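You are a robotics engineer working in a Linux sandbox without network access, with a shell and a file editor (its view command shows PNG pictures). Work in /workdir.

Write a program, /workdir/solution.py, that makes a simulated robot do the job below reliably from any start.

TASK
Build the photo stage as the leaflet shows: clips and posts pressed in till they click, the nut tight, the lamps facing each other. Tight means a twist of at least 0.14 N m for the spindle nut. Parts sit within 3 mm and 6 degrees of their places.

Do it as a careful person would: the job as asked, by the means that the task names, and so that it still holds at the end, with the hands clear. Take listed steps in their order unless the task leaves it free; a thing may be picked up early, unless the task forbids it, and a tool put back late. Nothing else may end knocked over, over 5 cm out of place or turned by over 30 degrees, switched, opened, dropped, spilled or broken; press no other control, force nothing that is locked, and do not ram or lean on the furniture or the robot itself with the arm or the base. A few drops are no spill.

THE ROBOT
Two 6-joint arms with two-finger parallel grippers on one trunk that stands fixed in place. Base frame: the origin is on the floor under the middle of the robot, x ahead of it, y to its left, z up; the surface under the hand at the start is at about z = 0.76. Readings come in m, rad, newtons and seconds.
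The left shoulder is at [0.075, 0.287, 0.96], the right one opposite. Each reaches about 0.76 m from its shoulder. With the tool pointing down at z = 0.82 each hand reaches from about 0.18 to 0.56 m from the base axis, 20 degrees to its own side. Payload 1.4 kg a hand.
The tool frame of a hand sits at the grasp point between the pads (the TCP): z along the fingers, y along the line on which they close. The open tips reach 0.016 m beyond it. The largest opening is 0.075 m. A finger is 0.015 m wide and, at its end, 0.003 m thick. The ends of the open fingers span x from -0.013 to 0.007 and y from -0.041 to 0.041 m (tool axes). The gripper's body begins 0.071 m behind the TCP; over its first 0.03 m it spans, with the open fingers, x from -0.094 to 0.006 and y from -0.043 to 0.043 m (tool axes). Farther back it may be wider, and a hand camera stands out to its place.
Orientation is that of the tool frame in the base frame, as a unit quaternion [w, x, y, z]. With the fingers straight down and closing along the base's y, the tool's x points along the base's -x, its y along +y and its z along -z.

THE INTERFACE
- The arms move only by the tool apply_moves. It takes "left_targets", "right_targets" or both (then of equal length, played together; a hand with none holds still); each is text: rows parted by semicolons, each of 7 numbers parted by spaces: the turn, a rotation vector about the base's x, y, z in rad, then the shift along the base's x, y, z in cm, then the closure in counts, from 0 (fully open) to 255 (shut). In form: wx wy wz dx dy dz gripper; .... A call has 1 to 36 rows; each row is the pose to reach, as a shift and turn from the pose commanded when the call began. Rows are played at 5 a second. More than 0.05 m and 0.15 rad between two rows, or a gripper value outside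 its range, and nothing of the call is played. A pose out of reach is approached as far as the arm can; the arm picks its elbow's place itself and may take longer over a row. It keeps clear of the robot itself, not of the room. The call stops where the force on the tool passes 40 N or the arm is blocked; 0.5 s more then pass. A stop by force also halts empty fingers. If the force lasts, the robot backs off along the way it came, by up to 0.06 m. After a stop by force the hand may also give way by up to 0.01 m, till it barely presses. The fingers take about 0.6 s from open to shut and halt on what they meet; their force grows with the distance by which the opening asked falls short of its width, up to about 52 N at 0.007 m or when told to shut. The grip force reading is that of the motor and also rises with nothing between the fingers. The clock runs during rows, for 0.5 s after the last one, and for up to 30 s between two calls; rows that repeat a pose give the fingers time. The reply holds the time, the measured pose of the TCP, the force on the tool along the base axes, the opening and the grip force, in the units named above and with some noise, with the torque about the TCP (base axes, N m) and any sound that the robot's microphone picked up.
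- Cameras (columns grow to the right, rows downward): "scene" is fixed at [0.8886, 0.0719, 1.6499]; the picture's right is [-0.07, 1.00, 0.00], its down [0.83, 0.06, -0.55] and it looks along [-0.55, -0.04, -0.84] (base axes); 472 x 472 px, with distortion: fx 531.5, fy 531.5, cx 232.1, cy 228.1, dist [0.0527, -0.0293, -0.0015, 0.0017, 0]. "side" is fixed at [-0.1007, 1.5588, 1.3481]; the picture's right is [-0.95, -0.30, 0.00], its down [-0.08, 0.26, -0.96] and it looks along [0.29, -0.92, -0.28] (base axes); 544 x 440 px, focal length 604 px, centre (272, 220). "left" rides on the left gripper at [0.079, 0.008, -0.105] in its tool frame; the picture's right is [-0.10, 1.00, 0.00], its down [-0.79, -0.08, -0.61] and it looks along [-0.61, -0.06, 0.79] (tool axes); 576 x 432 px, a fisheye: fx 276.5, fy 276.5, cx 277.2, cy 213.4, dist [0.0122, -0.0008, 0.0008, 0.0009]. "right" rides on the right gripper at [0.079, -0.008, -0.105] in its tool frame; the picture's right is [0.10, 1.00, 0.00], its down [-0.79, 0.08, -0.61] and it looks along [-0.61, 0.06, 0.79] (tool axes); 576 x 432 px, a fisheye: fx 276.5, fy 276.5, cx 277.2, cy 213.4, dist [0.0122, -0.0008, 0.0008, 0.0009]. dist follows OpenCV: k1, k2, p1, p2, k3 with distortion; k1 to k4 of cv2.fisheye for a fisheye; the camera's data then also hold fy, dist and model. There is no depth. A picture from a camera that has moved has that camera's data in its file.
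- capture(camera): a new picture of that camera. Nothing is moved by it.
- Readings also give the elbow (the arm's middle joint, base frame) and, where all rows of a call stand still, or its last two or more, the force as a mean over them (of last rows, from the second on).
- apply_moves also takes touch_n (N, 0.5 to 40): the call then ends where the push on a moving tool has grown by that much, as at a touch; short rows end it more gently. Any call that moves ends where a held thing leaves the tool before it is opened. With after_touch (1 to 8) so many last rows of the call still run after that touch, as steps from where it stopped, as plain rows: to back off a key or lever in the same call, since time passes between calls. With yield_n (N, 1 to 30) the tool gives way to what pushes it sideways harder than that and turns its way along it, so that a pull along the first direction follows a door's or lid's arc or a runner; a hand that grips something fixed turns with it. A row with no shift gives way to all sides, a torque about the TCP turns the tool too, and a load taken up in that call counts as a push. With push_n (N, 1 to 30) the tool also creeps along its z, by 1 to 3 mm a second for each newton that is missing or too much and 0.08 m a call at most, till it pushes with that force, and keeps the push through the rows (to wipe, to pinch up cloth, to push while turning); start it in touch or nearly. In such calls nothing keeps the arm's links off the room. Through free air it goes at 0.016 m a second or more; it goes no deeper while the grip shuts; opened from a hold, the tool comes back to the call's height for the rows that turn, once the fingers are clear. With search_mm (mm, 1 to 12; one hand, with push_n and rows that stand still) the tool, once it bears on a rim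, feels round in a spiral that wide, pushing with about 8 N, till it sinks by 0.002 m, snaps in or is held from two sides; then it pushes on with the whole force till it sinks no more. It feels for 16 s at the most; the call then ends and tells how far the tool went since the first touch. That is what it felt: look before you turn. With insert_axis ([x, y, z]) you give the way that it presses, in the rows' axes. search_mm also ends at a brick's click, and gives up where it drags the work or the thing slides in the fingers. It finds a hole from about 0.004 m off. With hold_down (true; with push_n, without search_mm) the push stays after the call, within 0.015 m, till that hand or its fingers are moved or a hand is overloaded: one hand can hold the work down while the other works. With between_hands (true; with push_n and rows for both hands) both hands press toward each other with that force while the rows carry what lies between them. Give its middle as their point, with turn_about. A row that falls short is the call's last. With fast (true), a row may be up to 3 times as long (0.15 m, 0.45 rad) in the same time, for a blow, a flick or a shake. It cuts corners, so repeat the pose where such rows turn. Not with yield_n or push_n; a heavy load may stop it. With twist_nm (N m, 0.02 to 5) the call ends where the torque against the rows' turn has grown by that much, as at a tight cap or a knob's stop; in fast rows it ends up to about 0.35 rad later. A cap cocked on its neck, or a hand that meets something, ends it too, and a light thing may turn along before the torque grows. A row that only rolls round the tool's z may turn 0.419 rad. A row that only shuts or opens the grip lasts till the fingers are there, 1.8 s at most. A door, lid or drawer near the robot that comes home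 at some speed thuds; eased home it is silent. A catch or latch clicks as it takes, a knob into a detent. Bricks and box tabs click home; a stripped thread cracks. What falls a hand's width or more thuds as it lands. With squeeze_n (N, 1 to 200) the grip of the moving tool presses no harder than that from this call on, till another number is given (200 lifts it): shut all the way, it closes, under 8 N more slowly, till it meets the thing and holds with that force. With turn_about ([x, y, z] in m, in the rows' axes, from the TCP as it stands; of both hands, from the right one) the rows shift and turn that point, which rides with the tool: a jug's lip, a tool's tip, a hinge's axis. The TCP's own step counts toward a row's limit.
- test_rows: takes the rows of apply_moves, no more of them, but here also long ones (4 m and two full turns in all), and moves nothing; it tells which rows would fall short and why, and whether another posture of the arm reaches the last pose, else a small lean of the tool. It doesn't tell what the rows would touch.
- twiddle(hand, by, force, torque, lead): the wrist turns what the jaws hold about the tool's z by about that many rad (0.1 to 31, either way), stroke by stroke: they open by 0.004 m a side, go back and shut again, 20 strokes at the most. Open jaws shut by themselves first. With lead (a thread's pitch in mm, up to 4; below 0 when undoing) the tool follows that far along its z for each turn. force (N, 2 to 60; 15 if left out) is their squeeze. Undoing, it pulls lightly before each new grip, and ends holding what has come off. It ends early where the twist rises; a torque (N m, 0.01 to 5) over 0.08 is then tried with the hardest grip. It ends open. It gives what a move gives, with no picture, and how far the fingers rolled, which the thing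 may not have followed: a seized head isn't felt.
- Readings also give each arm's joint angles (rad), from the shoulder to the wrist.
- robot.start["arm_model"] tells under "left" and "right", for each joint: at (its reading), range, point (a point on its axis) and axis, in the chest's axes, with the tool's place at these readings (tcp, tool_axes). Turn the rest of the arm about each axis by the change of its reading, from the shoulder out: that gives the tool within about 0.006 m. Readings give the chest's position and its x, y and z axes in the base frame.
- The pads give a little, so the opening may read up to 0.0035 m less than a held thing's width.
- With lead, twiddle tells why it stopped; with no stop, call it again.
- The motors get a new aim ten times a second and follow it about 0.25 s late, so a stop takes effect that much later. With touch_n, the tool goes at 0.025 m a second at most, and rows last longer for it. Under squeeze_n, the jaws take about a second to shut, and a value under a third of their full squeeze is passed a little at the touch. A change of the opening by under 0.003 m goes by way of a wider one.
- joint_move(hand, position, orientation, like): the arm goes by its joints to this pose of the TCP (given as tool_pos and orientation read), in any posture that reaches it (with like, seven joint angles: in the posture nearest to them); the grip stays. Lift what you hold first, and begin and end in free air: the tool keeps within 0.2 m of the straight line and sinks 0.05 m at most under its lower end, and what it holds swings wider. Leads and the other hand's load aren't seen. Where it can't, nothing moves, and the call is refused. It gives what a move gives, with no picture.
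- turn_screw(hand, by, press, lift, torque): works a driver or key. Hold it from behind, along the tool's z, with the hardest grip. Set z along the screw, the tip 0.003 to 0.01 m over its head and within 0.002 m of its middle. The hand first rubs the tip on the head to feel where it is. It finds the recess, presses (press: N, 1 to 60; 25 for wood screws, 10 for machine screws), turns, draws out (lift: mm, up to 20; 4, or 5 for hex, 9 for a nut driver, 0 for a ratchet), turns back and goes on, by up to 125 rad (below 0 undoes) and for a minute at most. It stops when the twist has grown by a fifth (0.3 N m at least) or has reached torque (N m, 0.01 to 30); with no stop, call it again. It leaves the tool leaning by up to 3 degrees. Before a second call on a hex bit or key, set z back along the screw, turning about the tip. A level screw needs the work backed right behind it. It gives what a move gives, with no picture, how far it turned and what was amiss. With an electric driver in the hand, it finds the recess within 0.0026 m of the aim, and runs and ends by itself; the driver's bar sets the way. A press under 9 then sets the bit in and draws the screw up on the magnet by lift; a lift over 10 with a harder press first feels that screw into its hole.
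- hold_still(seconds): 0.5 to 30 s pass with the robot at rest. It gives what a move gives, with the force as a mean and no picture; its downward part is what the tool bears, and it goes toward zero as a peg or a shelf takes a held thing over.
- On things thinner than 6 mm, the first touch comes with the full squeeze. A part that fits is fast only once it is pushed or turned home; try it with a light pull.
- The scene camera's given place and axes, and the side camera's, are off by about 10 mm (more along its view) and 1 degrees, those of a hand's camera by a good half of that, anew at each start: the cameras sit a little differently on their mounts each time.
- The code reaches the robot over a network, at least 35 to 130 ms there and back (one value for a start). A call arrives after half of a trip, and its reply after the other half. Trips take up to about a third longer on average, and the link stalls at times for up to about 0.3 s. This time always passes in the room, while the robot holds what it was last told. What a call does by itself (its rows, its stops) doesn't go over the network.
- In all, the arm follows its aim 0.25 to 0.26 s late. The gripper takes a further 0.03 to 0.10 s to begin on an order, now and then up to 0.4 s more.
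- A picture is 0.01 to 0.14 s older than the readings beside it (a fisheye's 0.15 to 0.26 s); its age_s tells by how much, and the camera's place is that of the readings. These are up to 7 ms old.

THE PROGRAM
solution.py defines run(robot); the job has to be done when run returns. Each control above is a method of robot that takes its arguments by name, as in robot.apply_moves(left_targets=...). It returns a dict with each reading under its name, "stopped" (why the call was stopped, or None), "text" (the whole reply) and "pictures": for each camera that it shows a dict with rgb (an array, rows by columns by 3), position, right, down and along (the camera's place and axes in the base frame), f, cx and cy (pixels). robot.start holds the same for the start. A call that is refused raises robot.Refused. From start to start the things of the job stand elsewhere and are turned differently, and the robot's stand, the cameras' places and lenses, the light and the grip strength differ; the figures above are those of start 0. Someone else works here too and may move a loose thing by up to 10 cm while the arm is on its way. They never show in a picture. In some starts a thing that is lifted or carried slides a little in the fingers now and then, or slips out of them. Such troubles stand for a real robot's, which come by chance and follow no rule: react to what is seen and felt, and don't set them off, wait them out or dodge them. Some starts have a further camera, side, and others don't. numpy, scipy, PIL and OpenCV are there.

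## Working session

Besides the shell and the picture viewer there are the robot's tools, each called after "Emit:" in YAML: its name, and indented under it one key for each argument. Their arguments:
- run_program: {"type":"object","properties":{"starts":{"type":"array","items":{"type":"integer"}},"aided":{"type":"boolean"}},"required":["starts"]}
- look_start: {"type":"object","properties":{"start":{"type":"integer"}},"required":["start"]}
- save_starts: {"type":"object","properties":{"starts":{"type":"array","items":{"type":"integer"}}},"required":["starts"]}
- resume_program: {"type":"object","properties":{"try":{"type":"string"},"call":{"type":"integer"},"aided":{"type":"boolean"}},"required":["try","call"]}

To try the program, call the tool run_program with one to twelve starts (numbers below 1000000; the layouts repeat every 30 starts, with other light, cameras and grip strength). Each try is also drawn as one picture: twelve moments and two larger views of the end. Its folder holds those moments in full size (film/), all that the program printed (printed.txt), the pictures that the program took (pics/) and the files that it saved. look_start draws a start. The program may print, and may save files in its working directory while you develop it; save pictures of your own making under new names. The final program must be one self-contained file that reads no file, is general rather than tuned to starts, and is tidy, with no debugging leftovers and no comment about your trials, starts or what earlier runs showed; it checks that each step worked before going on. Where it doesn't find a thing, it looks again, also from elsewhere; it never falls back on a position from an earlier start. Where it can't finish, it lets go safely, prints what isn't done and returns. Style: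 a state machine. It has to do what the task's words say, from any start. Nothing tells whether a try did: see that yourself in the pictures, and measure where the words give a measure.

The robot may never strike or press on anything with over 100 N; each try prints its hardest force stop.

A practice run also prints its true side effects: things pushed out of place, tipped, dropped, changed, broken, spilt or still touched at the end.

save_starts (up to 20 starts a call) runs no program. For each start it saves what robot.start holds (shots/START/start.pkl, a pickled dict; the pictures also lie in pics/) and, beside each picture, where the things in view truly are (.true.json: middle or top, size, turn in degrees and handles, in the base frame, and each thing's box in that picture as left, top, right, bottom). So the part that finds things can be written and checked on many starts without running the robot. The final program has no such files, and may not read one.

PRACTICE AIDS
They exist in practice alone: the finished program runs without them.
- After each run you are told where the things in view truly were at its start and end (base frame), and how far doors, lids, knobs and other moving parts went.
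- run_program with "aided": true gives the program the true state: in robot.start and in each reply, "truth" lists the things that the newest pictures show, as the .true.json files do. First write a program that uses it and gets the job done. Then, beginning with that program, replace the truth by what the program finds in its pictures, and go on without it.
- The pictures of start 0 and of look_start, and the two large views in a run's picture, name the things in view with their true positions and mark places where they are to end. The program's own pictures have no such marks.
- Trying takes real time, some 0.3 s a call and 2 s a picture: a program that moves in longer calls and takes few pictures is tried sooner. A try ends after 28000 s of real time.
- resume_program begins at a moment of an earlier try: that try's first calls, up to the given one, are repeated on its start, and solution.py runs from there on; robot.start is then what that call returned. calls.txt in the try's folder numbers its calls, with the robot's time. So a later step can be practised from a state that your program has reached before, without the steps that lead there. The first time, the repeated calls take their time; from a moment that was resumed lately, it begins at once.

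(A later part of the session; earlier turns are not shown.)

```bash
cd /workdir && cat src/body.py src/room.py
```

```text
# ---------------------------------------------------------------- moving and looking

class Lost(Trouble):
    """A part is not where it was thought to be."""


def park_pose(hand):
    return tool_pose([0.28, 0.47 * SIDE[hand], 1.05], 0.6 * SIDE[hand], 0.4)


class Body:
    """The robot with what it knows: free moves, exact moves and pictures."""

    def __init__(self, robot):
        self.robot = robot
        self.arms = {hand: Arm(robot, hand) for hand in HANDS}
        for hand in HANDS:
            self.arms[hand].mate = self.arms[OTHER[hand]]
        self.world = World(self.arms)
        self.chance = np.random.default_rng(0)

    def load(self, hand):
        return next((t for t in self.world.things if t.found and t.parent == hand), None)

    def lost(self, thing, how):
        """Forgets a thing but for where it was last, and gives the trouble to raise."""
        self.world.put(thing, None, self.world.pose(thing), spread(30, 30, 50, 50))
        thing.found = False
        return Lost('the %s %s' % (thing.name, how))

    def check_hold(self, hand):
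        if self.load(hand) and self.arms[hand].width < EMPTY:
            raise self.lost(self.load(hand), 'has left the %s hand' % hand)

    def joints_for(self, hand, T):
        q = self.world.joints_for(hand, T)
        if leeway(q) < -0.04:
            raise Trouble('out of reach of the %s hand' % hand)
        return q

    def travel(self, hand, q, width=None, but=(), polite=True):
        """Goes to joint angles by a free way, opening to a width; politely, the other hand first makes room."""
        arm, grip = self.arms[hand], None if width is None else counts(width)
        width = max(arm.width, width or 0)
        if polite:
            self.make_room(hand, [q])
        for _ in range(3):
            way = Room(self.world, hand, but).route(arm.q, q, width)
            if way is None and polite:
                self.park(OTHER[hand])
                way = Room(self.world, hand, but).route(arm.q, q, width)
            if way is None:
                raise Trouble('no free way for the %s hand' % hand)
            goals = []
            for a, b in zip(way, way[1:]):
                n = int(np.abs((b - a) * [0.5, 0.5, 0.45, 0.25, 0.2, 0.2]).max() / 0.026) + 2
                goals += [a + (b - a) * (0.5 - 0.5 * np.cos(np.pi * (i + 1) / n)) for i in range(n)]
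            done = arm.follow(goals, grip)
            self.world.age()
            self.check_hold(hand)
            if done and np.abs(arm.strain).max() < 0.02:
                return
            if done:
                arm.anchor()
            else:
                self.back_off(hand)
        if gap(forward(hand, arm.q), forward(hand, q))[0] > 0.025:
            raise Trouble('the %s hand was stopped on its way' % hand)

    def back_off(self, hand):
        """Takes a short step to where there is most room."""
        arm, room = self.arms[hand], Room(self.world, hand)
        steps = [q for q in arm.q + 0.07 * (self.chance.normal(0, 1, (80, 6)) + 0.5 * RAISE) if leeway(q) > 0]
        margin = min(room.clearance(arm.q, arm.width), 0.01) - 0.001
        for q in sorted(steps, key=lambda q: -room.clearance(q, arm.width, far=0.1))[:5]:
            if room.passable(arm.q, q, arm.width, margin):
                arm.follow(list(np.linspace(arm.q, q, 5)[1:]))
                break

    def travel_to(self, hand, T, width=None, but=(), polite=True):
        self.travel(hand, self.joints_for(hand, T), width, but, polite)

    def park(self, hand):
        if gap(self.world.tool(hand), park_pose(hand))[0] > 0.05:
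            self.travel_to(hand, park_pose(hand), polite=False)

    def make_room(self, hand, postures):
        """Parks the other hand if it is near any of these postures."""
        room = Room(self.world, hand)
        if any(arms_gap(room.balls(hand, q, self.world.rough_tool(hand, q), OPENING, room.load), room.other) < 0.035
               for q in postures):
            self.park(OTHER[hand])

    def glide(self, hand, T, step=0.012):
        """Moves a tool along a straight line."""
        start = self.world.tool(hand)
        far, turn = gap(start, T)
        n = int(max(far / step, turn / 0.06)) + 2
        done = self.arms[hand].follow([self.joints_for(hand, between(start, T, 0.5 - 0.5 * np.cos(np.pi * (i + 1) / n)))
                                       for i in range(n)])
        self.world.age()
        self.check_hold(hand)
        return done

    def reach(self, hand, T, within=0.0018):
        """Glides to a pose, and aims beyond it by a miss that keeps coming back; gives the miss that is left."""
        beyond = miss = np.zeros(3)
        for _ in range(5):
            self.glide(hand, shifted(T, beyond), 0.008)
            last, miss = miss, self.miss(hand, T, (0, 0, 0.008))[3:]
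            if np.linalg.norm(miss) < within or np.abs(self.arms[hand].strain * STIFFNESS).max() > 2.0:
                break
            if unit(last) @ unit(miss) > 0.6:
                beyond = np.clip(beyond + 0.8 * miss, -0.006, 0.006)
        return np.linalg.norm(miss)

    def touch_down(self, hand, T):
        """Lowers a hand to T, where it or its load is to meet what lies under it."""
        for beyond in (0.002, 0.005):
            self.glide(hand, shifted(T, -beyond * UP), 0.006)
            if self.miss(hand, T, (0, 0, 0.012))[5] > -0.0008:
                break

    def lift(self, hand, height):
        """Raises a tool straight up, by less where the arm is too short."""
        T = self.world.tool(hand)
        for h in np.arange(height, 0.004, -0.005):
            if leeway(self.world.joints_for(hand, shifted(T, h * UP))) > -0.02:
                return self.glide(hand, shifted(T, h * UP), 0.009)
        return self.dip(hand, -height)

    def miss(self, hand, T, point):
        """The nudge that would take a tool to the pose T, about a point that rides with it."""
        return offset(T @ pose(None, point), self.world.tool(hand) @ pose(None, point))

    def slopes(self, hand, point, q=None):
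        q = (self.arms[hand].q if q is None else q) + self.world.errors[hand][OFFSETS]
        return jacobian(hand, q, apply(forward(hand, q), point))

    def foresee(self, hand, T, point):
        """The miss and the slopes that there will be once the shoulder has dipped a point to its height in T."""
        world, q = self.world, self.arms[hand].q.copy()
        start = inv(world.rough_tool(hand, q)) @ world.tool(hand) @ pose(None, point)
        for _ in range(3):
            e, J = offset(T @ pose(None, point), world.rough_tool(hand, q) @ start), self.slopes(hand, point, q)
            q[1] += e[5] / J[5, 1]
        return e, J

    def line_up(self, hand, T, point, within, turn_matters=True):
        """Sets the other joints so that a dip of the shoulder brings the tool to T; gives the miss that is left."""
        arm = self.arms[hand]
        weights = 1 / np.array([0.025, 0.025, 0.012 if turn_matters else 0.2, within, within, within])
        arm.ease()
        for attempt in range(10):
            e, J = self.foresee(hand, T, point)
            if np.linalg.norm(e * weights) < 1.1 + 0.08 * attempt or attempt == 9:
                break
            choices = []
            for joints in itertools.product((0, 1), (1,), (0, 1), (0, 1), (0, 1), (0, 1)):
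                k, dq = np.flatnonzero(joints), np.zeros(6)
                dq[k] = np.linalg.lstsq((J * weights[:, None])[:, k], e * weights, rcond=None)[0]
                cost = np.linalg.norm((J @ dq - e) * weights) + np.dot(joints, [0.7, 0, 1.0, 0.25, 0.15, 0.1])
                choices += [(cost, dq, np.array(joints, bool) & (np.arange(6) != 1))] if len(k) > 1 else []
            _, dq, joints = min(choices, key=lambda choice: choice[0])
            sinks = -(J[5] * joints) @ dq
            if sinks > 0.002 and -self.miss(hand, T, point)[5] - sinks < 0.009:
                arm.dip(sinks / J[5, 1], 0.01)
            arm.swing(arm.q + dq, joints)
            self.check_hold(hand)
        self.world.age()
        return np.linalg.norm(e[3:])

    def dip(self, hand, depth, point=(0, 0, 0)):
        """Lowers a point on the shoulder's arc (or raises it, for a depth below zero)."""
        lever = -self.slopes(hand, point)[5, 1]
        done = self.arms[hand].dip(depth / lever, 0.003 / lever)
        self.check_hold(hand)
        return done

    def push(self, hand, point, force, travel=0.0, wiggle=0.0, rows=5):
        """Presses a point down with a force and along some way, while the wrist may wiggle it."""
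        arm, J, T = self.arms[hand], self.slopes(hand, point), self.world.tool(hand)
        ends = [self.world.joints_for(hand, shifted(T, -d * UP)) for d in (0, max(travel, 0.001))]
        way = np.zeros(6) if ends[0] is None or ends[1] is None else (ends[1] - ends[0]) / max(travel, 0.001)
        ahead, back = arm.band(arm.q)
        goal = arm.q + np.where(way > 0, ahead, -back) * np.minimum(np.abs(way), 1) - J[5] * force / STIFFNESS
        aims = []
        for i in range(1, rows + 1):
            phase, fade = i * np.pi / 3, min(1, i / 2, (rows - i) / 3)
            shake = wiggle * fade * np.array([0, 0, 0, 0.02 * np.cos(phase), 0.016 * np.sin(phase), 0.016 * np.cos(phase / 2)])
            aims.append(arm.aim + (goal - arm.aim) * min(1, i / 3) + way * travel * min(1, i / (rows - 1)) + shake)
        done = arm.send(aims)
        self.check_hold(hand)
        return done

    def look(self, hand):
        """A picture from a hand at rest, with where its camera and both hands were."""
        arm = self.arms[hand]
        for _ in range(4):
            before = arm.q
            arm.rest(1)
            if np.abs(arm.q - before).max() < 0.0025:
                break
        self.world.age()
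        self.check_hold(hand)
        view = View(self.robot.capture(camera=hand)['pictures'][hand])
        view.hand = hand
        self.place(view)
        return view

    def place(self, view):
        view.cam, view.hands = self.world.camera(view.hand), self.world.bodies()[:2]
        view.free = uncovered(view)


# ---------------------------------------------------------------- keeping clear

# the robot's stand, with the berth that the arms keep round it
STAND = [box('black', (-90, 183), (-450, 450), (790, 885))]
STAND += [Disc('black', 48, 860, 1000, (60, y)) for y in (-300, 300)]
RAISE = np.array([0, -1.0, 0, 1.0, 0, 0])


@functools.lru_cache(None)
def hand_balls(hand, width):
    """Balls (x, y, z, radius) that fill a hand, in its tool frame; the width is in mm."""
    balls = []
    for z in (16, 12, 8, 3, -3, -10, -18, -27, -37, -48, -60, -70):
        back, thick = max(-6 - (16 - z) * 0.885, -80), np.interp(z, (-70, -44, -14, 16), (27, 21, 8.5, 2.8))
        for x in np.linspace(back, 6.3, int((6.3 - back) / (6 + (16 - z) / 11)) + 1):
            balls += [(x, s * (width / 2 + y), z, 0) for s in (-1, 1) for y in (0, thick)]
    balls += [(x, y, -81, 12.5) for x in np.linspace(-85, -3, 6) for y in np.linspace(-37, 37, 6)]
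    balls += [(-44, 0, z, 35) for z in (-110, -138, -166)] + [(x, 0, -116, 10) for x in range(-5, 75, 15)]
    balls.append((86, 8 * SIDE[hand], -114, 22))
    return np.array(balls) / 1000


def moved(T, balls):
    return np.c_[apply(T, balls[:, :3]), balls[:, 3]]


def balls_gap(A, B):
    return (cdist(A[:, :3], B[:, :3]) - A[:, 3:] - B[:, 3]).min()


def arms_gap(A, B):
    """The gap between the balls of two arms; the robot keeps a wide berth round its long links, the last ten balls."""
    gaps = cdist(A[:, :3], B[:, :3]) - A[:, 3:] - B[:, 3]
    return min(gaps.min(), min(gaps[-10:].min(), gaps[:, -10:].min()) - 0.04)


def arm_balls(hand, q):
    """Balls along the wrist and the forearm, then five along the upper arm."""
    P, axes, _ = chain(hand, q)
    links = [[P[4] + 0.04 * axes[4], (P[3] + P[4]) / 2], np.linspace(P[3], P[2], 6)[:-1], np.linspace(P[2], P[1], 6)[:-1]]
    return np.c_[np.concatenate(links), np.full(12, 0.036)]


class Room:
    """What one hand has to keep clear of, as things stand now; "but" leaves things out."""

    def __init__(self, world, hand, but=(), other=True):
        self.world, self.hand = world, hand
        bodies = [(STAND, np.eye(4))]
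        bodies += [(t.solids, world.pose(t)) for t in world.things if t.found and t.parent != hand and t not in but]
        self.solids = [(s, inv(T)) for solids, T in bodies for s in solids if s.thick]
        self.middles = np.array([apply(inv(T), s.middle) for s, T in self.solids])
        self.sizes = np.array([s.size for s, _ in self.solids])
        self.load = [np.pad(apply(t.T, t.kind.skin), ((0, 0), (0, 1))) for t in world.things
                     if t.found and t.parent == hand and t not in but]
        self.other = None
        if other:
            mate = world.arms[OTHER[hand]]
            self.other = self.balls(mate.hand, mate.q, world.tool(mate.hand), mate.width)

    def balls(self, hand, q, T, width, load=()):
        return np.concatenate([moved(T, b) for b in [hand_balls(hand, round(width * 1000))] + list(load)]
                              + [arm_balls(hand, q)])

    def clearance(self, q, width, T=None, far=0.03):
        """The least gap between the hand with its load and anything else, up to far."""
        T = self.world.rough_tool(self.hand, q) if T is None else T
        balls = self.balls(self.hand, q, T, width, self.load)
        P, r = balls[:-5, :3], balls[:-5, 3]
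        least = min(far, (P[:, 2] - r).min() - TABLE, balls_gap(balls[:-12], balls[-5:]))
        near = cdist(self.middles, P) - r - self.sizes[:, None] < least
        for i in np.flatnonzero(near.any(1)):
            solid, into = self.solids[i]
            least = min(least, (solid.depth(apply(into, P[near[i]])) - r[near[i]]).min())
        if self.other is not None and balls_gap(balls[::-3], self.other[::-3]) < 0.12 + far:
            least = min(least, arms_gap(balls, self.other) - 0.003)
        return least

    def passable(self, a, b, width, margin):
        n = int(np.abs((b - a) * [0.6, 0.6, 0.5, 0.3, 0.25, 0.15]).sum() / 0.02) + 2
        order = sorted(range(1, n), key=lambda i: -(i & -i))
        return all(self.clearance(a + (b - a) * i / n, width) >= margin for i in order)

    def route(self, a, b, width):
        """Corners of a free way between two sets of joint angles, or None."""
        margin = min(0.02, 0.8 * self.clearance(a, width), 0.8 * self.clearance(b, width))
        margin = margin if margin > 0 else 1.3 * margin - 0.001

        def free(p, q):
            return leeway(q) > -0.03 and self.clearance(q, width) >= margin and self.passable(p, q, width, margin)

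        if free(a, b):
            return [a, b]
        trees = [[[q]] + [[q, q + i * RAISE] for i in (0.15, 0.35, 0.6) if free(q, q + i * RAISE)] for q in (a, b)]
        for first, last in sorted(itertools.product(*trees), key=lambda ends: ends[1][-1][3] + ends[0][-1][3]):
            if free(first[-1], last[-1]):
                return first + last[::-1]
        rng = np.random.default_rng(0)
        for i in range(500):
            tree, others = trees[i % 2], trees[1 - i % 2]
            branch = tree[rng.integers(len(tree))]
            q = branch[-1] + rng.choice([0.1, 0.2, 0.4]) * (rng.normal(0, 1, 6) + 0.4 * RAISE)
            if leeway(q) > 0.03 and free(branch[-1], q):
                tree.append(branch + [q])
                other = min(others, key=lambda way: np.abs(way[-1] - q)[:5].sum())
                if free(q, other[-1]):
                    way = (tree[-1] + other[::-1])[::1 - 2 * (i % 2)]
                    for k in range(len(way) - 2, 0, -1):
                        if free(way[k - 1], way[k + 1]):
                            del way[k]
                    return way
        return None


def viewpoints(world, hand, target, near, far, rng, count, leans=(-0.5, 0.7), aside=0.2):
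    """Joint angles and tool poses from which a hand's camera has a point in the free part of its picture."""
    out = np.arctan2(*(target - shoulder(hand))[1::-1])
    for _ in range(count):
        R = tool_pose((0, 0, 0), out + rng.uniform(-1.8, 1.8), rng.uniform(*leans))[:3, :3] @ rx(rng.uniform(-0.4, 0.4))
        ray = R @ unit([-rng.uniform(0.12, 0.36), rng.uniform(-aside, aside), 1])
        T = pose(R, target - ray * rng.uniform(near, far) - R @ MOUNTS[hand][:3, 3])
        q = world.joints_for(hand, T, False)
        if leeway(q) > 0.08:
            yield q, T
```

```bash
cd /workdir && cat src/parts.py src/world.py src/seats.py
```

```text
# ---------------------------------------------------------------- the gripper

@functools.lru_cache(None)
def finger_solids(width):
    """The fingers and the gripper's body in the tool frame; the width is in mm."""
    side = [(6.3, 0, 16), (-6, 0, 16), (6.3, 2.6, 16), (-6, 2.6, 16), (6.3, 8.5, -14), (6.3, 2, -50),
            (6.3, 25, -50), (6.3, 26, -70), (6.3, 4, -70), (-75, 4, -62), (-75, 20, -70)]
    fingers = [Hull('finger', [(x, s * (width / 2 + y), z) for x, y, z in side]) for s in (-1, 1)]
    return fingers + [box('finger', (-94, 8), (-46, 46), (-170, -68), drawn=False)]


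class FingerOutline(Outline):
    """The edges of the fingers, which the hand's own camera always sees from the same side."""
    EDGES = [((-15.9, 0, 4), (-46.1, 1.93, -30), 1, 16), ((6.2, 3.14, 13), (6.05, 5.94, -2), -1, 9),
             ((6.33, 8.57, -14), (6.3, 21.14, -44), -1, 18), ((6.3, 1, 15.65), (6.3, 2, 15.65), -1, 3)]

    def __init__(self, view, cam, width, T, others=()):
        P, D = [], []
        for s in (-1, 1):
            for a, b, way, n in self.EDGES:
                a, b = (np.array(v) / 1000 * [1, s, 1] + [0, s * width / 2, 0] for v in (a, b))
                P.append(np.linspace(a, b, n))
                D.append(np.tile(unit(b - a) * way * s, (n, 1)))
        self.P, self.D = np.concatenate(P), np.concatenate(D)
        self.axis, self.weight = np.tile(unit([1, 1, 1]), (len(self.P), 1)), np.ones(len(self.P))
        self.view, self.cam, self.side = view, cam, np.zeros(len(self.P))


# ---------------------------------------------------------------- the kit
# Shapes are in mm. A part's frame lies in the middle of its underside, z up; a lamp shines along its x.
# The frames of the base and the board lie in the middle of their tops, x to the back, y to the left.

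TABLE, BOARD, BASE_TOP = 0.760, 0.766, 0.788
SPINDLE = (-12, 0)
POST_SOCKETS = ((-45, 100), (-45, -100))
CLIP_SOCKETS = ((65.7, 55.9), (65.7, -55.9))


def base_solids():
    solids = [box('plate', (-84.5, 84.5), (-119.2, 119.2), (-22, 0)), Disc('steel', 3.8, 0, 36.6, SPINDLE)]
    for (px, py), (x, y) in zip(POST_SOCKETS, CLIP_SOCKETS):
        solids += [Disc('white', 9.36, 0, 0.05, (px, py)), Disc('black', 5.18, 0, 0.1, (px, py)),
                   box('white', (x - 9.69, x + 9.69), (y - 12.48, y + 12.48), (0, 0.05)),
                   box('black', (x - 5.05, x + 5.05), (y - 8.29, y + 8.29), (0, 0.1))]
    return solids


def board_solids():
    leaflet = [(x, y, z) for y in (-220, 220) for x, z in ((245, -6), (385, 260), (400, -6))]
    return [box('board', (-160, 160), (-320, 320), (-6, 0)), box('wood', (8, 62), (-293, -165), (0, 14)),
            box('wood', (90, 134), (-308, -150), (0, 16)), box('wood', (-35, 145), (279, 307), (0, 16)),
            Hull('white', leaflet)]


def clip_solids():
    jaws = [prism('yellow', [(1.84 * s, 16.8), (10 * s, 16.8), (10 * s, 34), (3.7 * s, 34), (1.84 * s, 28)], (-12, 12))
            for s in (-1, 1)]
    return [box('yellow', (-12, 12), (-10, 10), (11, 16.8)), box('yellow', (-8, 8), (-5, 5), (0, 11))] + jaws


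def lamp_solids():
    solids = [box('slate', (-18, 11), (-23, 23), (0, 36)), box('slate', (11, 18), (-23, 23), (0, 2.9)),
              box('lens', (11, 11.1), (-15, 15), (5, 33.2)), Disc('black', 4.28, -0.05, 0)]
    for s in (-1, 1):
        solids += [box('slate', (11, 16.15), (20.1 * s, 23 * s), (2.9, 36)),
                   box('slate', (16.15, 18), (14.6 * s, 23 * s), (2.9, 36))]
    return solids


class Mark:
    """Spots on one face of a part (mm) that differ from plain spots beside them: by being yellower,
    and for a recess also in brightness."""

    def __init__(self, normal, spots, plain, recess):
        self.normal, self.count, self.recess = np.array(normal), len(spots), recess
        self.points = np.array(spots + plain) / 1000

    def evidence(self, view, T, bodies):
        """Up to 1 where the mark shows at the pose T, down to -1 where it ought to and does not."""
        P, eye = apply(T, self.points), view.cam[:3, 3]
        uv, rays = view.project(P, view.cam), unit(P - eye)
        facing = np.clip((-rays[0] @ T[:3, :3] @ self.normal - 0.3) / 0.3, 0, 1)
        seen = facing and view.inside(uv) & (cast(bodies, eye, rays)[0] > np.linalg.norm(P - eye, axis=1) - 0.002)
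        if not facing or not (seen[:self.count].any() and seen[self.count:].any()):
            return 0.0
        rgb = view.sample(uv)
        level = rgb.max(1) + 10
        spots, plain = (np.c_[level, (rgb[:, 0] - rgb[:, 2]) / level][k][seen[k]]
                        for k in (slice(self.count), slice(self.count, None)))
        plain = np.median(plain, axis=0)
        contrast = np.maximum((spots[:, 1] - plain[1]) / 0.3, self.recess * np.abs(np.log(spots[:, 0] / plain[0])) / 0.55)
        return facing * seen[:self.count].mean() * (2 * np.clip(np.percentile(contrast, 65), 0, 1) - 1)


def grid(xs, ys, zs):
    return list(itertools.product(xs, ys, zs))


LAMP_MARKS = [Mark((1, 0, 0), grid([11.2], range(-11, 12, 5), range(9, 31, 5)), grid([18], (-19, 19), (10, 20, 30)), False),
              Mark((0, 0, 1), grid([13.6], (-18.5, -17, -15.5, -8, 0, 8, 15.5, 17, 18.5), [36]),
                   grid((-2, 6), (-16, 0, 16), [36]), True),
              Mark((0, 0, -1), grid((-2, 0, 2), (-2, 0, 2), [0]), grid((-9, 9), (-10, 0, 10), [0]), True)]


def filter_solids(paint):
    return [box(paint, (-1.65, 1.65), (-19.1, 19.1), (0, 37.4)), box(paint, (-4.83, 4.83), (-18.7, 18.7), (37.4, 51))]


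class Hold:
    """Where pads may go on a part: the point between them, the axis they close along and the width there,
    how far beyond the TCP that point lies, the lowest level for a fingertip, and a cost."""

    def __init__(self, point, axis, width, depth=8, floor=None, cost=0.0):
        self.point, self.axis, self.cost = np.array(point) / 1000, axis, cost
        self.width, self.depth, self.floor = width / 1000, depth / 1000, None if floor is None else floor / 1000


class Kind:
    """A sort of thing: its shape, in how many turns about z it is the same, its holds, the ways it can lie,
    and marks that tell its faces apart."""

    def __init__(self, solids, turns=1, holds=(), rests=(), marks=()):
        self.solids, self.holds, self.round, self.marks = solids, holds, turns > 4, marks
        self.turns = [pose(rz(2 * np.pi * i / turns)) for i in range(turns)]
        self.skin = skin(solids)
        self.middle = (self.skin.min(0) + self.skin.max(0)) / 2
        self.size = np.linalg.norm(self.skin - self.middle, axis=1).max()
        self.rests = [pose(R, -R @ self.middle * [1, 1, 0] - UP * (self.skin @ R[2]).min()) for R in rests]

    def marking(self, view, T, others):
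        """How well a picture bears out the marks at the pose T."""
        return sum(mark.evidence(view, T, view.hands + others + [(self.solids, T)]) for mark in self.marks)


UPRIGHT, ON_SIDE, ON_FACE, ON_HEAD = np.eye(3), rx(np.pi / 2), ry(np.pi / 2), rx(np.pi)
FILTER_HOLDS = [Hold((0, 0, 45), 'x', 9.66, 9), Hold((0, 0, 45), 'y', 37.4, 9, cost=0.3),
                Hold((0, 11, 45), 'x', 9.66, 10, cost=0.5), Hold((0, -11, 45), 'x', 9.66, 10, cost=0.5),
                Hold((0, 0, 14), 'y', 38.2, 14, cost=1.0)]
KINDS = {
    'base': Kind(base_solids()),
    'board': Kind(board_solids()),
    'ring': Kind([Disc('steel', 26, 0, 10), Disc('blue', 21.2, 10, 10.03), Disc('white', 12.1, 10, 10.06),
                  Disc('black', 4.9, 10, 10.09)], 24, [Hold((0, 0, 0), 'y', 52, 12.5, 0.3)], [UPRIGHT]),
    'platter': Kind([Disc('white', 60, 0, 5), Disc('white', 18, 5, 17), Disc('black', 4.45, 17, 17.05)], 24,
                    [Hold((0, 0, 0), 'y', 36, 12, 5.3)], [UPRIGHT]),
    'nut': Kind([Disc('brass', 13, 0, 12), Disc('bore', 4.5, 12, 12.05)], 24, [Hold((0, 0, 0), 'y', 26, 12, 0.3)],
                [UPRIGHT]),
    'plinth': Kind([Disc('red', 27, 0, 33), Disc('black', 18.4, -0.05, 0)], 24, [Hold((0, 0, 20), 'y', 54, 7)],
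                   [UPRIGHT, ON_HEAD]),
    'post': Kind([Disc('steel', 7, 13, 73.3), Disc('steel', 5, 0, 13), Disc('steel', 3.9, 73.3, 85)], 24,
                 [Hold((0, 0, 50), 'y', 14, 6), Hold((0, 0, 65), 'y', 14, 7, cost=0.2),
                  Hold((0, 0, 35), 'y', 14, 7, cost=0.1), Hold((0, 0, 43), 'y', 14, 14, cost=1.0)], [ON_FACE]),
    'clip': Kind(clip_solids(), 2,
                 [Hold((0, 0, 26), 'x', 24, 8), Hold((0, 0, 26), 'y', 20, 8, cost=0.2),
                  Hold((0, 0, 27), 'x', 24, 12, cost=0.4), Hold((0, 0, 27), 'y', 20, 12, cost=0.5),
                  Hold((0, 0, 16), 'x', 24, 12, cost=0.6), Hold((0, 0, 16), 'y', 20, 12, cost=0.6),
                  Hold((0, 0, 17), 'z', 34, 12, cost=0.9)], [UPRIGHT, ON_SIDE, ON_FACE, ON_HEAD]),
    'lamp': Kind(lamp_solids(), 1, [Hold((-2, 0, 21), 'y', 46, 6), Hold((-4, 0, 18), 'z', 36, 8, cost=1.0),
                                    Hold((0, 17, 22), 'x', 36, 7, cost=1.0), Hold((0, -17, 22), 'x', 36, 7, cost=1.0)],
                 [UPRIGHT, ON_SIDE, ON_SIDE.T, ON_FACE, ON_FACE.T, ON_HEAD], LAMP_MARKS),
    'orange': Kind(filter_solids('orange'), 2, FILTER_HOLDS, [ry(1.49)]),
    'blue': Kind(filter_solids('blue'), 2, FILTER_HOLDS, [ry(1.49)]),
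    'backdrop': Kind([box('green', (-85, 85), (-1.5, 1.5), (0, 120))], 2,
                     [Hold((x, 0, 103), 'y', 3, 4, cost=abs(x) / 100) for x in (0, -35, 35, -68, 68)]),
}


# ---------------------------------------------------------------- what is known of the arms and the things
# One Kalman filter holds each arm's errors and each thing's pose. An arm's errors are: joint offsets,
# give under load, play, shift and tilt of its foot, the camera's mount, and a rest that changes as it moves.

OFFSETS, GIVE, PLAY, FOOT, MOUNT, REST = (slice(a, b) for a, b in zip((0, 6, 12, 18, 23, 29), (6, 12, 18, 23, 29, 35)))
ARM_ERRORS = np.r_[[0] * 6, 1, 2, 2, 7, 7, 7, -3, -1.6, -0.5, -2, -3.3, -4.6, [0] * 17] / 1000
ARM_SPREAD = np.r_[[35] * 6, 1, 1.5, 1.5, 4, 4, 4, [2] * 6, 15, 15, 8, 8, 8, 6, 6, 6, 5, 5, 5,
                   2.5, 2.5, 2.5, 0.6, 0.6, 0.6] / 1000


def camera_mount(hand):
    s = SIDE[hand]
    u, _, vt = np.linalg.svd(np.array([[-0.0975 * s, 0.9952, 0], [-0.7868, -0.0770 * s, -0.6123],
                                       [-0.6093, -0.0597 * s, 0.7907]]).T)
    return pose(u @ vt, [0.079, 0.0077 * s, -0.1046])


MOUNTS = {hand: camera_mount(hand) for hand in HANDS}


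class Thing:
    """A thing of some kind; T is its pose on its parent, which is the room (None), a hand or another thing."""

    def __init__(self, name, k):
        self.name, self.kind, self.k, self.solids = name, KINDS[name], k, KINDS[name].solids
        self.parent, self.T, self.found, self.votes = None, np.eye(4), False, 0.0


class World:
    def __init__(self, arms):
        self.arms, self.things = arms, []
        self.k = {hand: np.arange(35) + 35 * i for i, hand in enumerate(HANDS)}
        self.errors = {hand: ARM_ERRORS.copy() for hand in HANDS}
        self.P = np.diag(np.tile(ARM_SPREAD, 2) ** 2)
        self.seen_at = {hand: arms[hand].q for hand in HANDS}

    def add(self, name):
        n = len(self.P)
        self.P = np.pad(self.P, (0, 6))
        self.things.append(Thing(name, np.arange(n, n + 6)))
        return self.things[-1]

    def put(self, thing, parent, T, cov):
        """Notes where a thing is, and forgets what was known of its pose."""
        thing.parent, thing.T, thing.found = parent, T, True
        self.P[thing.k], self.P[:, thing.k] = 0, 0
        self.P[np.ix_(thing.k, thing.k)] = cov

    def loosen(self, thing, cov):
        self.P[np.ix_(thing.k, thing.k)] += cov

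    def foot(self, hand, x):
        return nudged(pose(None, shoulder(hand)), np.r_[x[FOOT][:2], 0, x[FOOT][2:]]) @ pose(None, -shoulder(hand))

    def tool(self, hand, e=0):
        """The true pose of a tool, as far as it is known; e is added to the arm's errors."""
        arm, x = self.arms[hand], self.errors[hand] + e
        angles = arm.q + x[OFFSETS] + x[GIVE] * arm.load + x[PLAY] * arm.play
        return nudged(self.foot(hand, x) @ forward(hand, angles), x[REST])

    def rough_tool(self, hand, q):
        x = self.errors[hand]
        return self.foot(hand, x) @ forward(hand, q + x[OFFSETS])

    def joints_for(self, hand, T, exact=True):
        """The readings at which a tool truly has the pose T, or None."""
        x = self.errors[hand]
        angles = inverse(hand, inv(self.foot(hand, x)) @ nudged(T, -x[REST]))
        if angles is None:
            return None
        q = angles - x[OFFSETS]
        return q - x[GIVE] * weight_torque(hand, q) - x[PLAY] * self.arms[hand].play if exact else q

    def pose(self, who, e=None):
        """Pose in the room of a hand or a thing; e is added to the state."""
        if who is None:
            return np.eye(4)
        if who in HANDS:
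            return self.tool(who, 0 if e is None else e[self.k[who]])
        return self.pose(who.parent, e) @ (who.T if e is None else nudged(who.T, e[who.k]))

    def mount(self, hand, e=None):
        return nudged(MOUNTS[hand], self.errors[hand][MOUNT] + (0 if e is None else e[self.k[hand][MOUNT]]))

    def camera(self, hand, e=None):
        return self.pose(hand, e) @ self.mount(hand, e)

    def states_of(self, who):
        return [] if who is None else list(self.k[who]) if who in HANDS else list(who.k) + self.states_of(who.parent)

    def slopes(self, function, *whom):
        """How a pose, given as a function of the state, moves with the states of hands and things."""
        H, T = np.zeros((6, len(self.P))), function(None)
        for k in set(sum((self.states_of(who) for who in whom), [])):
            e = np.zeros(len(self.P))
            e[k] = 1e-5
            H[:, k] = offset(function(e), T) / 1e-5
        return H

    def sight(self, hand, thing):
        """How a thing would seem to move before a hand's camera with the states."""
        cam = self.camera(hand)
        return self.slopes(lambda e: cam @ inv(self.camera(hand, e)) @ self.pose(thing, e), hand, thing)

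    def age(self):
        """Lets each arm's rest error fade with the way that the arm has gone."""
        for hand, arm in self.arms.items():
            keep, k = np.exp(-np.linalg.norm(arm.q - self.seen_at[hand]) / 0.6), self.k[hand][REST]
            self.errors[hand][REST] *= keep
            self.P[k] *= keep
            self.P[:, k] *= keep
            self.P[k, k] += (1 - keep ** 2) * ARM_SPREAD[REST] ** 2
            self.seen_at[hand] = arm.q

    def learn(self, H, info, pull, noise):
        """Takes in a measurement of H times the state, given by its information and its pull."""
        damp = np.linalg.inv(np.eye(len(info)) + info @ noise)
        info, pull = damp @ info, damp @ pull
        cross = self.P @ H.T
        gain = cross @ np.linalg.inv(np.eye(len(info)) + info @ H @ cross)
        e = gain @ pull
        self.P -= gain @ info @ cross.T
        self.P = (self.P + self.P.T) / 2
        for hand in HANDS:
            self.errors[hand] += e[self.k[hand]]
        for thing in self.things:
            thing.T = nudged(thing.T, e[thing.k])

    def bodies(self, but=None):
        """All that could hide a thing from a camera."""
        hands = [(finger_solids(round(arm.width * 1000)), self.pose(hand)) for hand, arm in self.arms.items()]
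        return hands + [(t.solids, self.pose(t)) for t in self.things if t.found and t is not but]

    def match(self, view, thing, start=None, search=True, move=None):
        """Fits a thing's outline to a picture near where it is thought to be; move is a spread that it may have gone by."""
        H = self.sight(view.hand, thing)
        cov = 2 * H @ self.P @ H.T + spread(0.3, 0.3, 0.4, 0.4)
        if move is not None:
            cov += H[:, thing.k] @ move @ H[:, thing.k].T
        match = fit(view, self.camera(view.hand), thing.solids, self.pose(thing), cov, self.bodies(thing),
                    start, search)
        match.H = H
        return match

    def believe(self, view, thing, match):
        """Takes in a match; blur makes a thing's size, and so its distance, the less sure the smaller it is."""
        ray = match.T[:3, 3] - self.camera(view.hand)[:3, 3]
        pixels = np.ptp(match.line.at(match.T)[0], axis=0).max() / 2 + 1
        noise = np.diag(np.r_[[0.1 / pixels] * 3, [0.1 * np.linalg.norm(ray) / view.f[0]] * 3] ** 2)
        noise[3:, 3:] += np.outer(ray, ray) * (0.25 / pixels) ** 2
        self.learn(match.H, match.info, match.pull, noise)

    def note_height(self, thing, host, miss):
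        """Takes in that a held thing, by its touch, is higher over its host than thought."""
        H = self.slopes(lambda e: inv(self.pose(host, e)) @ self.pose(thing, e), thing, host)[5:]
        info = np.array([[1 / 0.001 ** 2]])
        self.learn(H, info, info[0] * miss, np.zeros((1, 1)))

    def check_mount(self, view):
        """Learns how a camera sits from the open fingers in its picture."""
        hand = view.hand
        cam = self.mount(hand)
        H = self.slopes(lambda e: cam @ inv(self.mount(hand, e)), hand)
        match = fit(view, cam, self.arms[hand].width, np.eye(4), 2 * H @ self.P @ H.T + spread(0.1, 0.1, 0.3, 0.3),
                    outline=FingerOutline)
        if match.quality > 0.8:
            self.learn(H, match.info, match.pull, spread(0.05, 0.05, 0.1, 0.1))
        return match.quality > 0.8


# ---------------------------------------------------------------- the job, as the leaflet shows it

class Step:
    """A part and its seat: the step whose part carries it (else the base), its pose there (mm, degrees),
    how far it slides in, from how high over that it is lined up, how it is made fast, and what is to be seen beside it."""

    def __init__(self, title, name, host, point, yaw, entry, hover=14, fix=None, marks=()):
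        self.title, self.name, self.host, self.fix, self.marks = title, name, host, fix, marks
        self.seat = self.turned = pose(rz(np.radians(yaw)), np.array(point) / 1000)
        self.entry, self.hover, self.rise = entry / 1000, hover / 1000, (entry + hover + 10) / 1000
        self.thing, self.done, self.troubles, self.moves = None, False, 0, 0

    @property
    def place(self):
        """The pose of the seated part; a round one counts as not turned."""
        return self.seat if KINDS[self.name].round else self.turned


def leaflet_steps():
    ring = Step('bearing ring', 'ring', None, SPINDLE + (0,), 0, 36.6)
    platter = Step('platter', 'platter', None, SPINDLE + (10,), 0, 26.6)
    nut = Step('spindle nut', 'nut', None, SPINDLE + (27,), 0, 7.5, 16, fix='screw', marks=[platter])
    plinth = Step('plinth', 'plinth', None, SPINDLE + (15,), 0, 12, 24, marks=[platter])
    clips = [Step(side + ' clip', 'clip', None, at + (-11,), 90, 11, fix='click') for side, at in zip(HANDS, CLIP_SOCKETS)]
    posts = [Step(side + ' post', 'post', None, at + (-13,), 0, 13, fix='click') for side, at in zip(HANDS, POST_SOCKETS)]
    lamps = [Step(side + ' lamp', 'lamp', post, (0, 0, 73.3), -90 * SIDE[side], 11.7, marks=[post])
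             for side, post in zip(HANDS, posts)]
    filters = [Step(name + ' filter', name, lamp, (13.6, 0, 2.9), 0, 33.1, marks=[lamp])
               for name, lamp in zip(('orange', 'blue'), lamps)]
    backdrop = Step('backdrop', 'backdrop', None, (CLIP_SOCKETS[0][0], 0, 5.8), 90, 17.2, marks=clips)
    return [ring, platter, nut, plinth] + clips + posts + lamps + filters + [backdrop]
```

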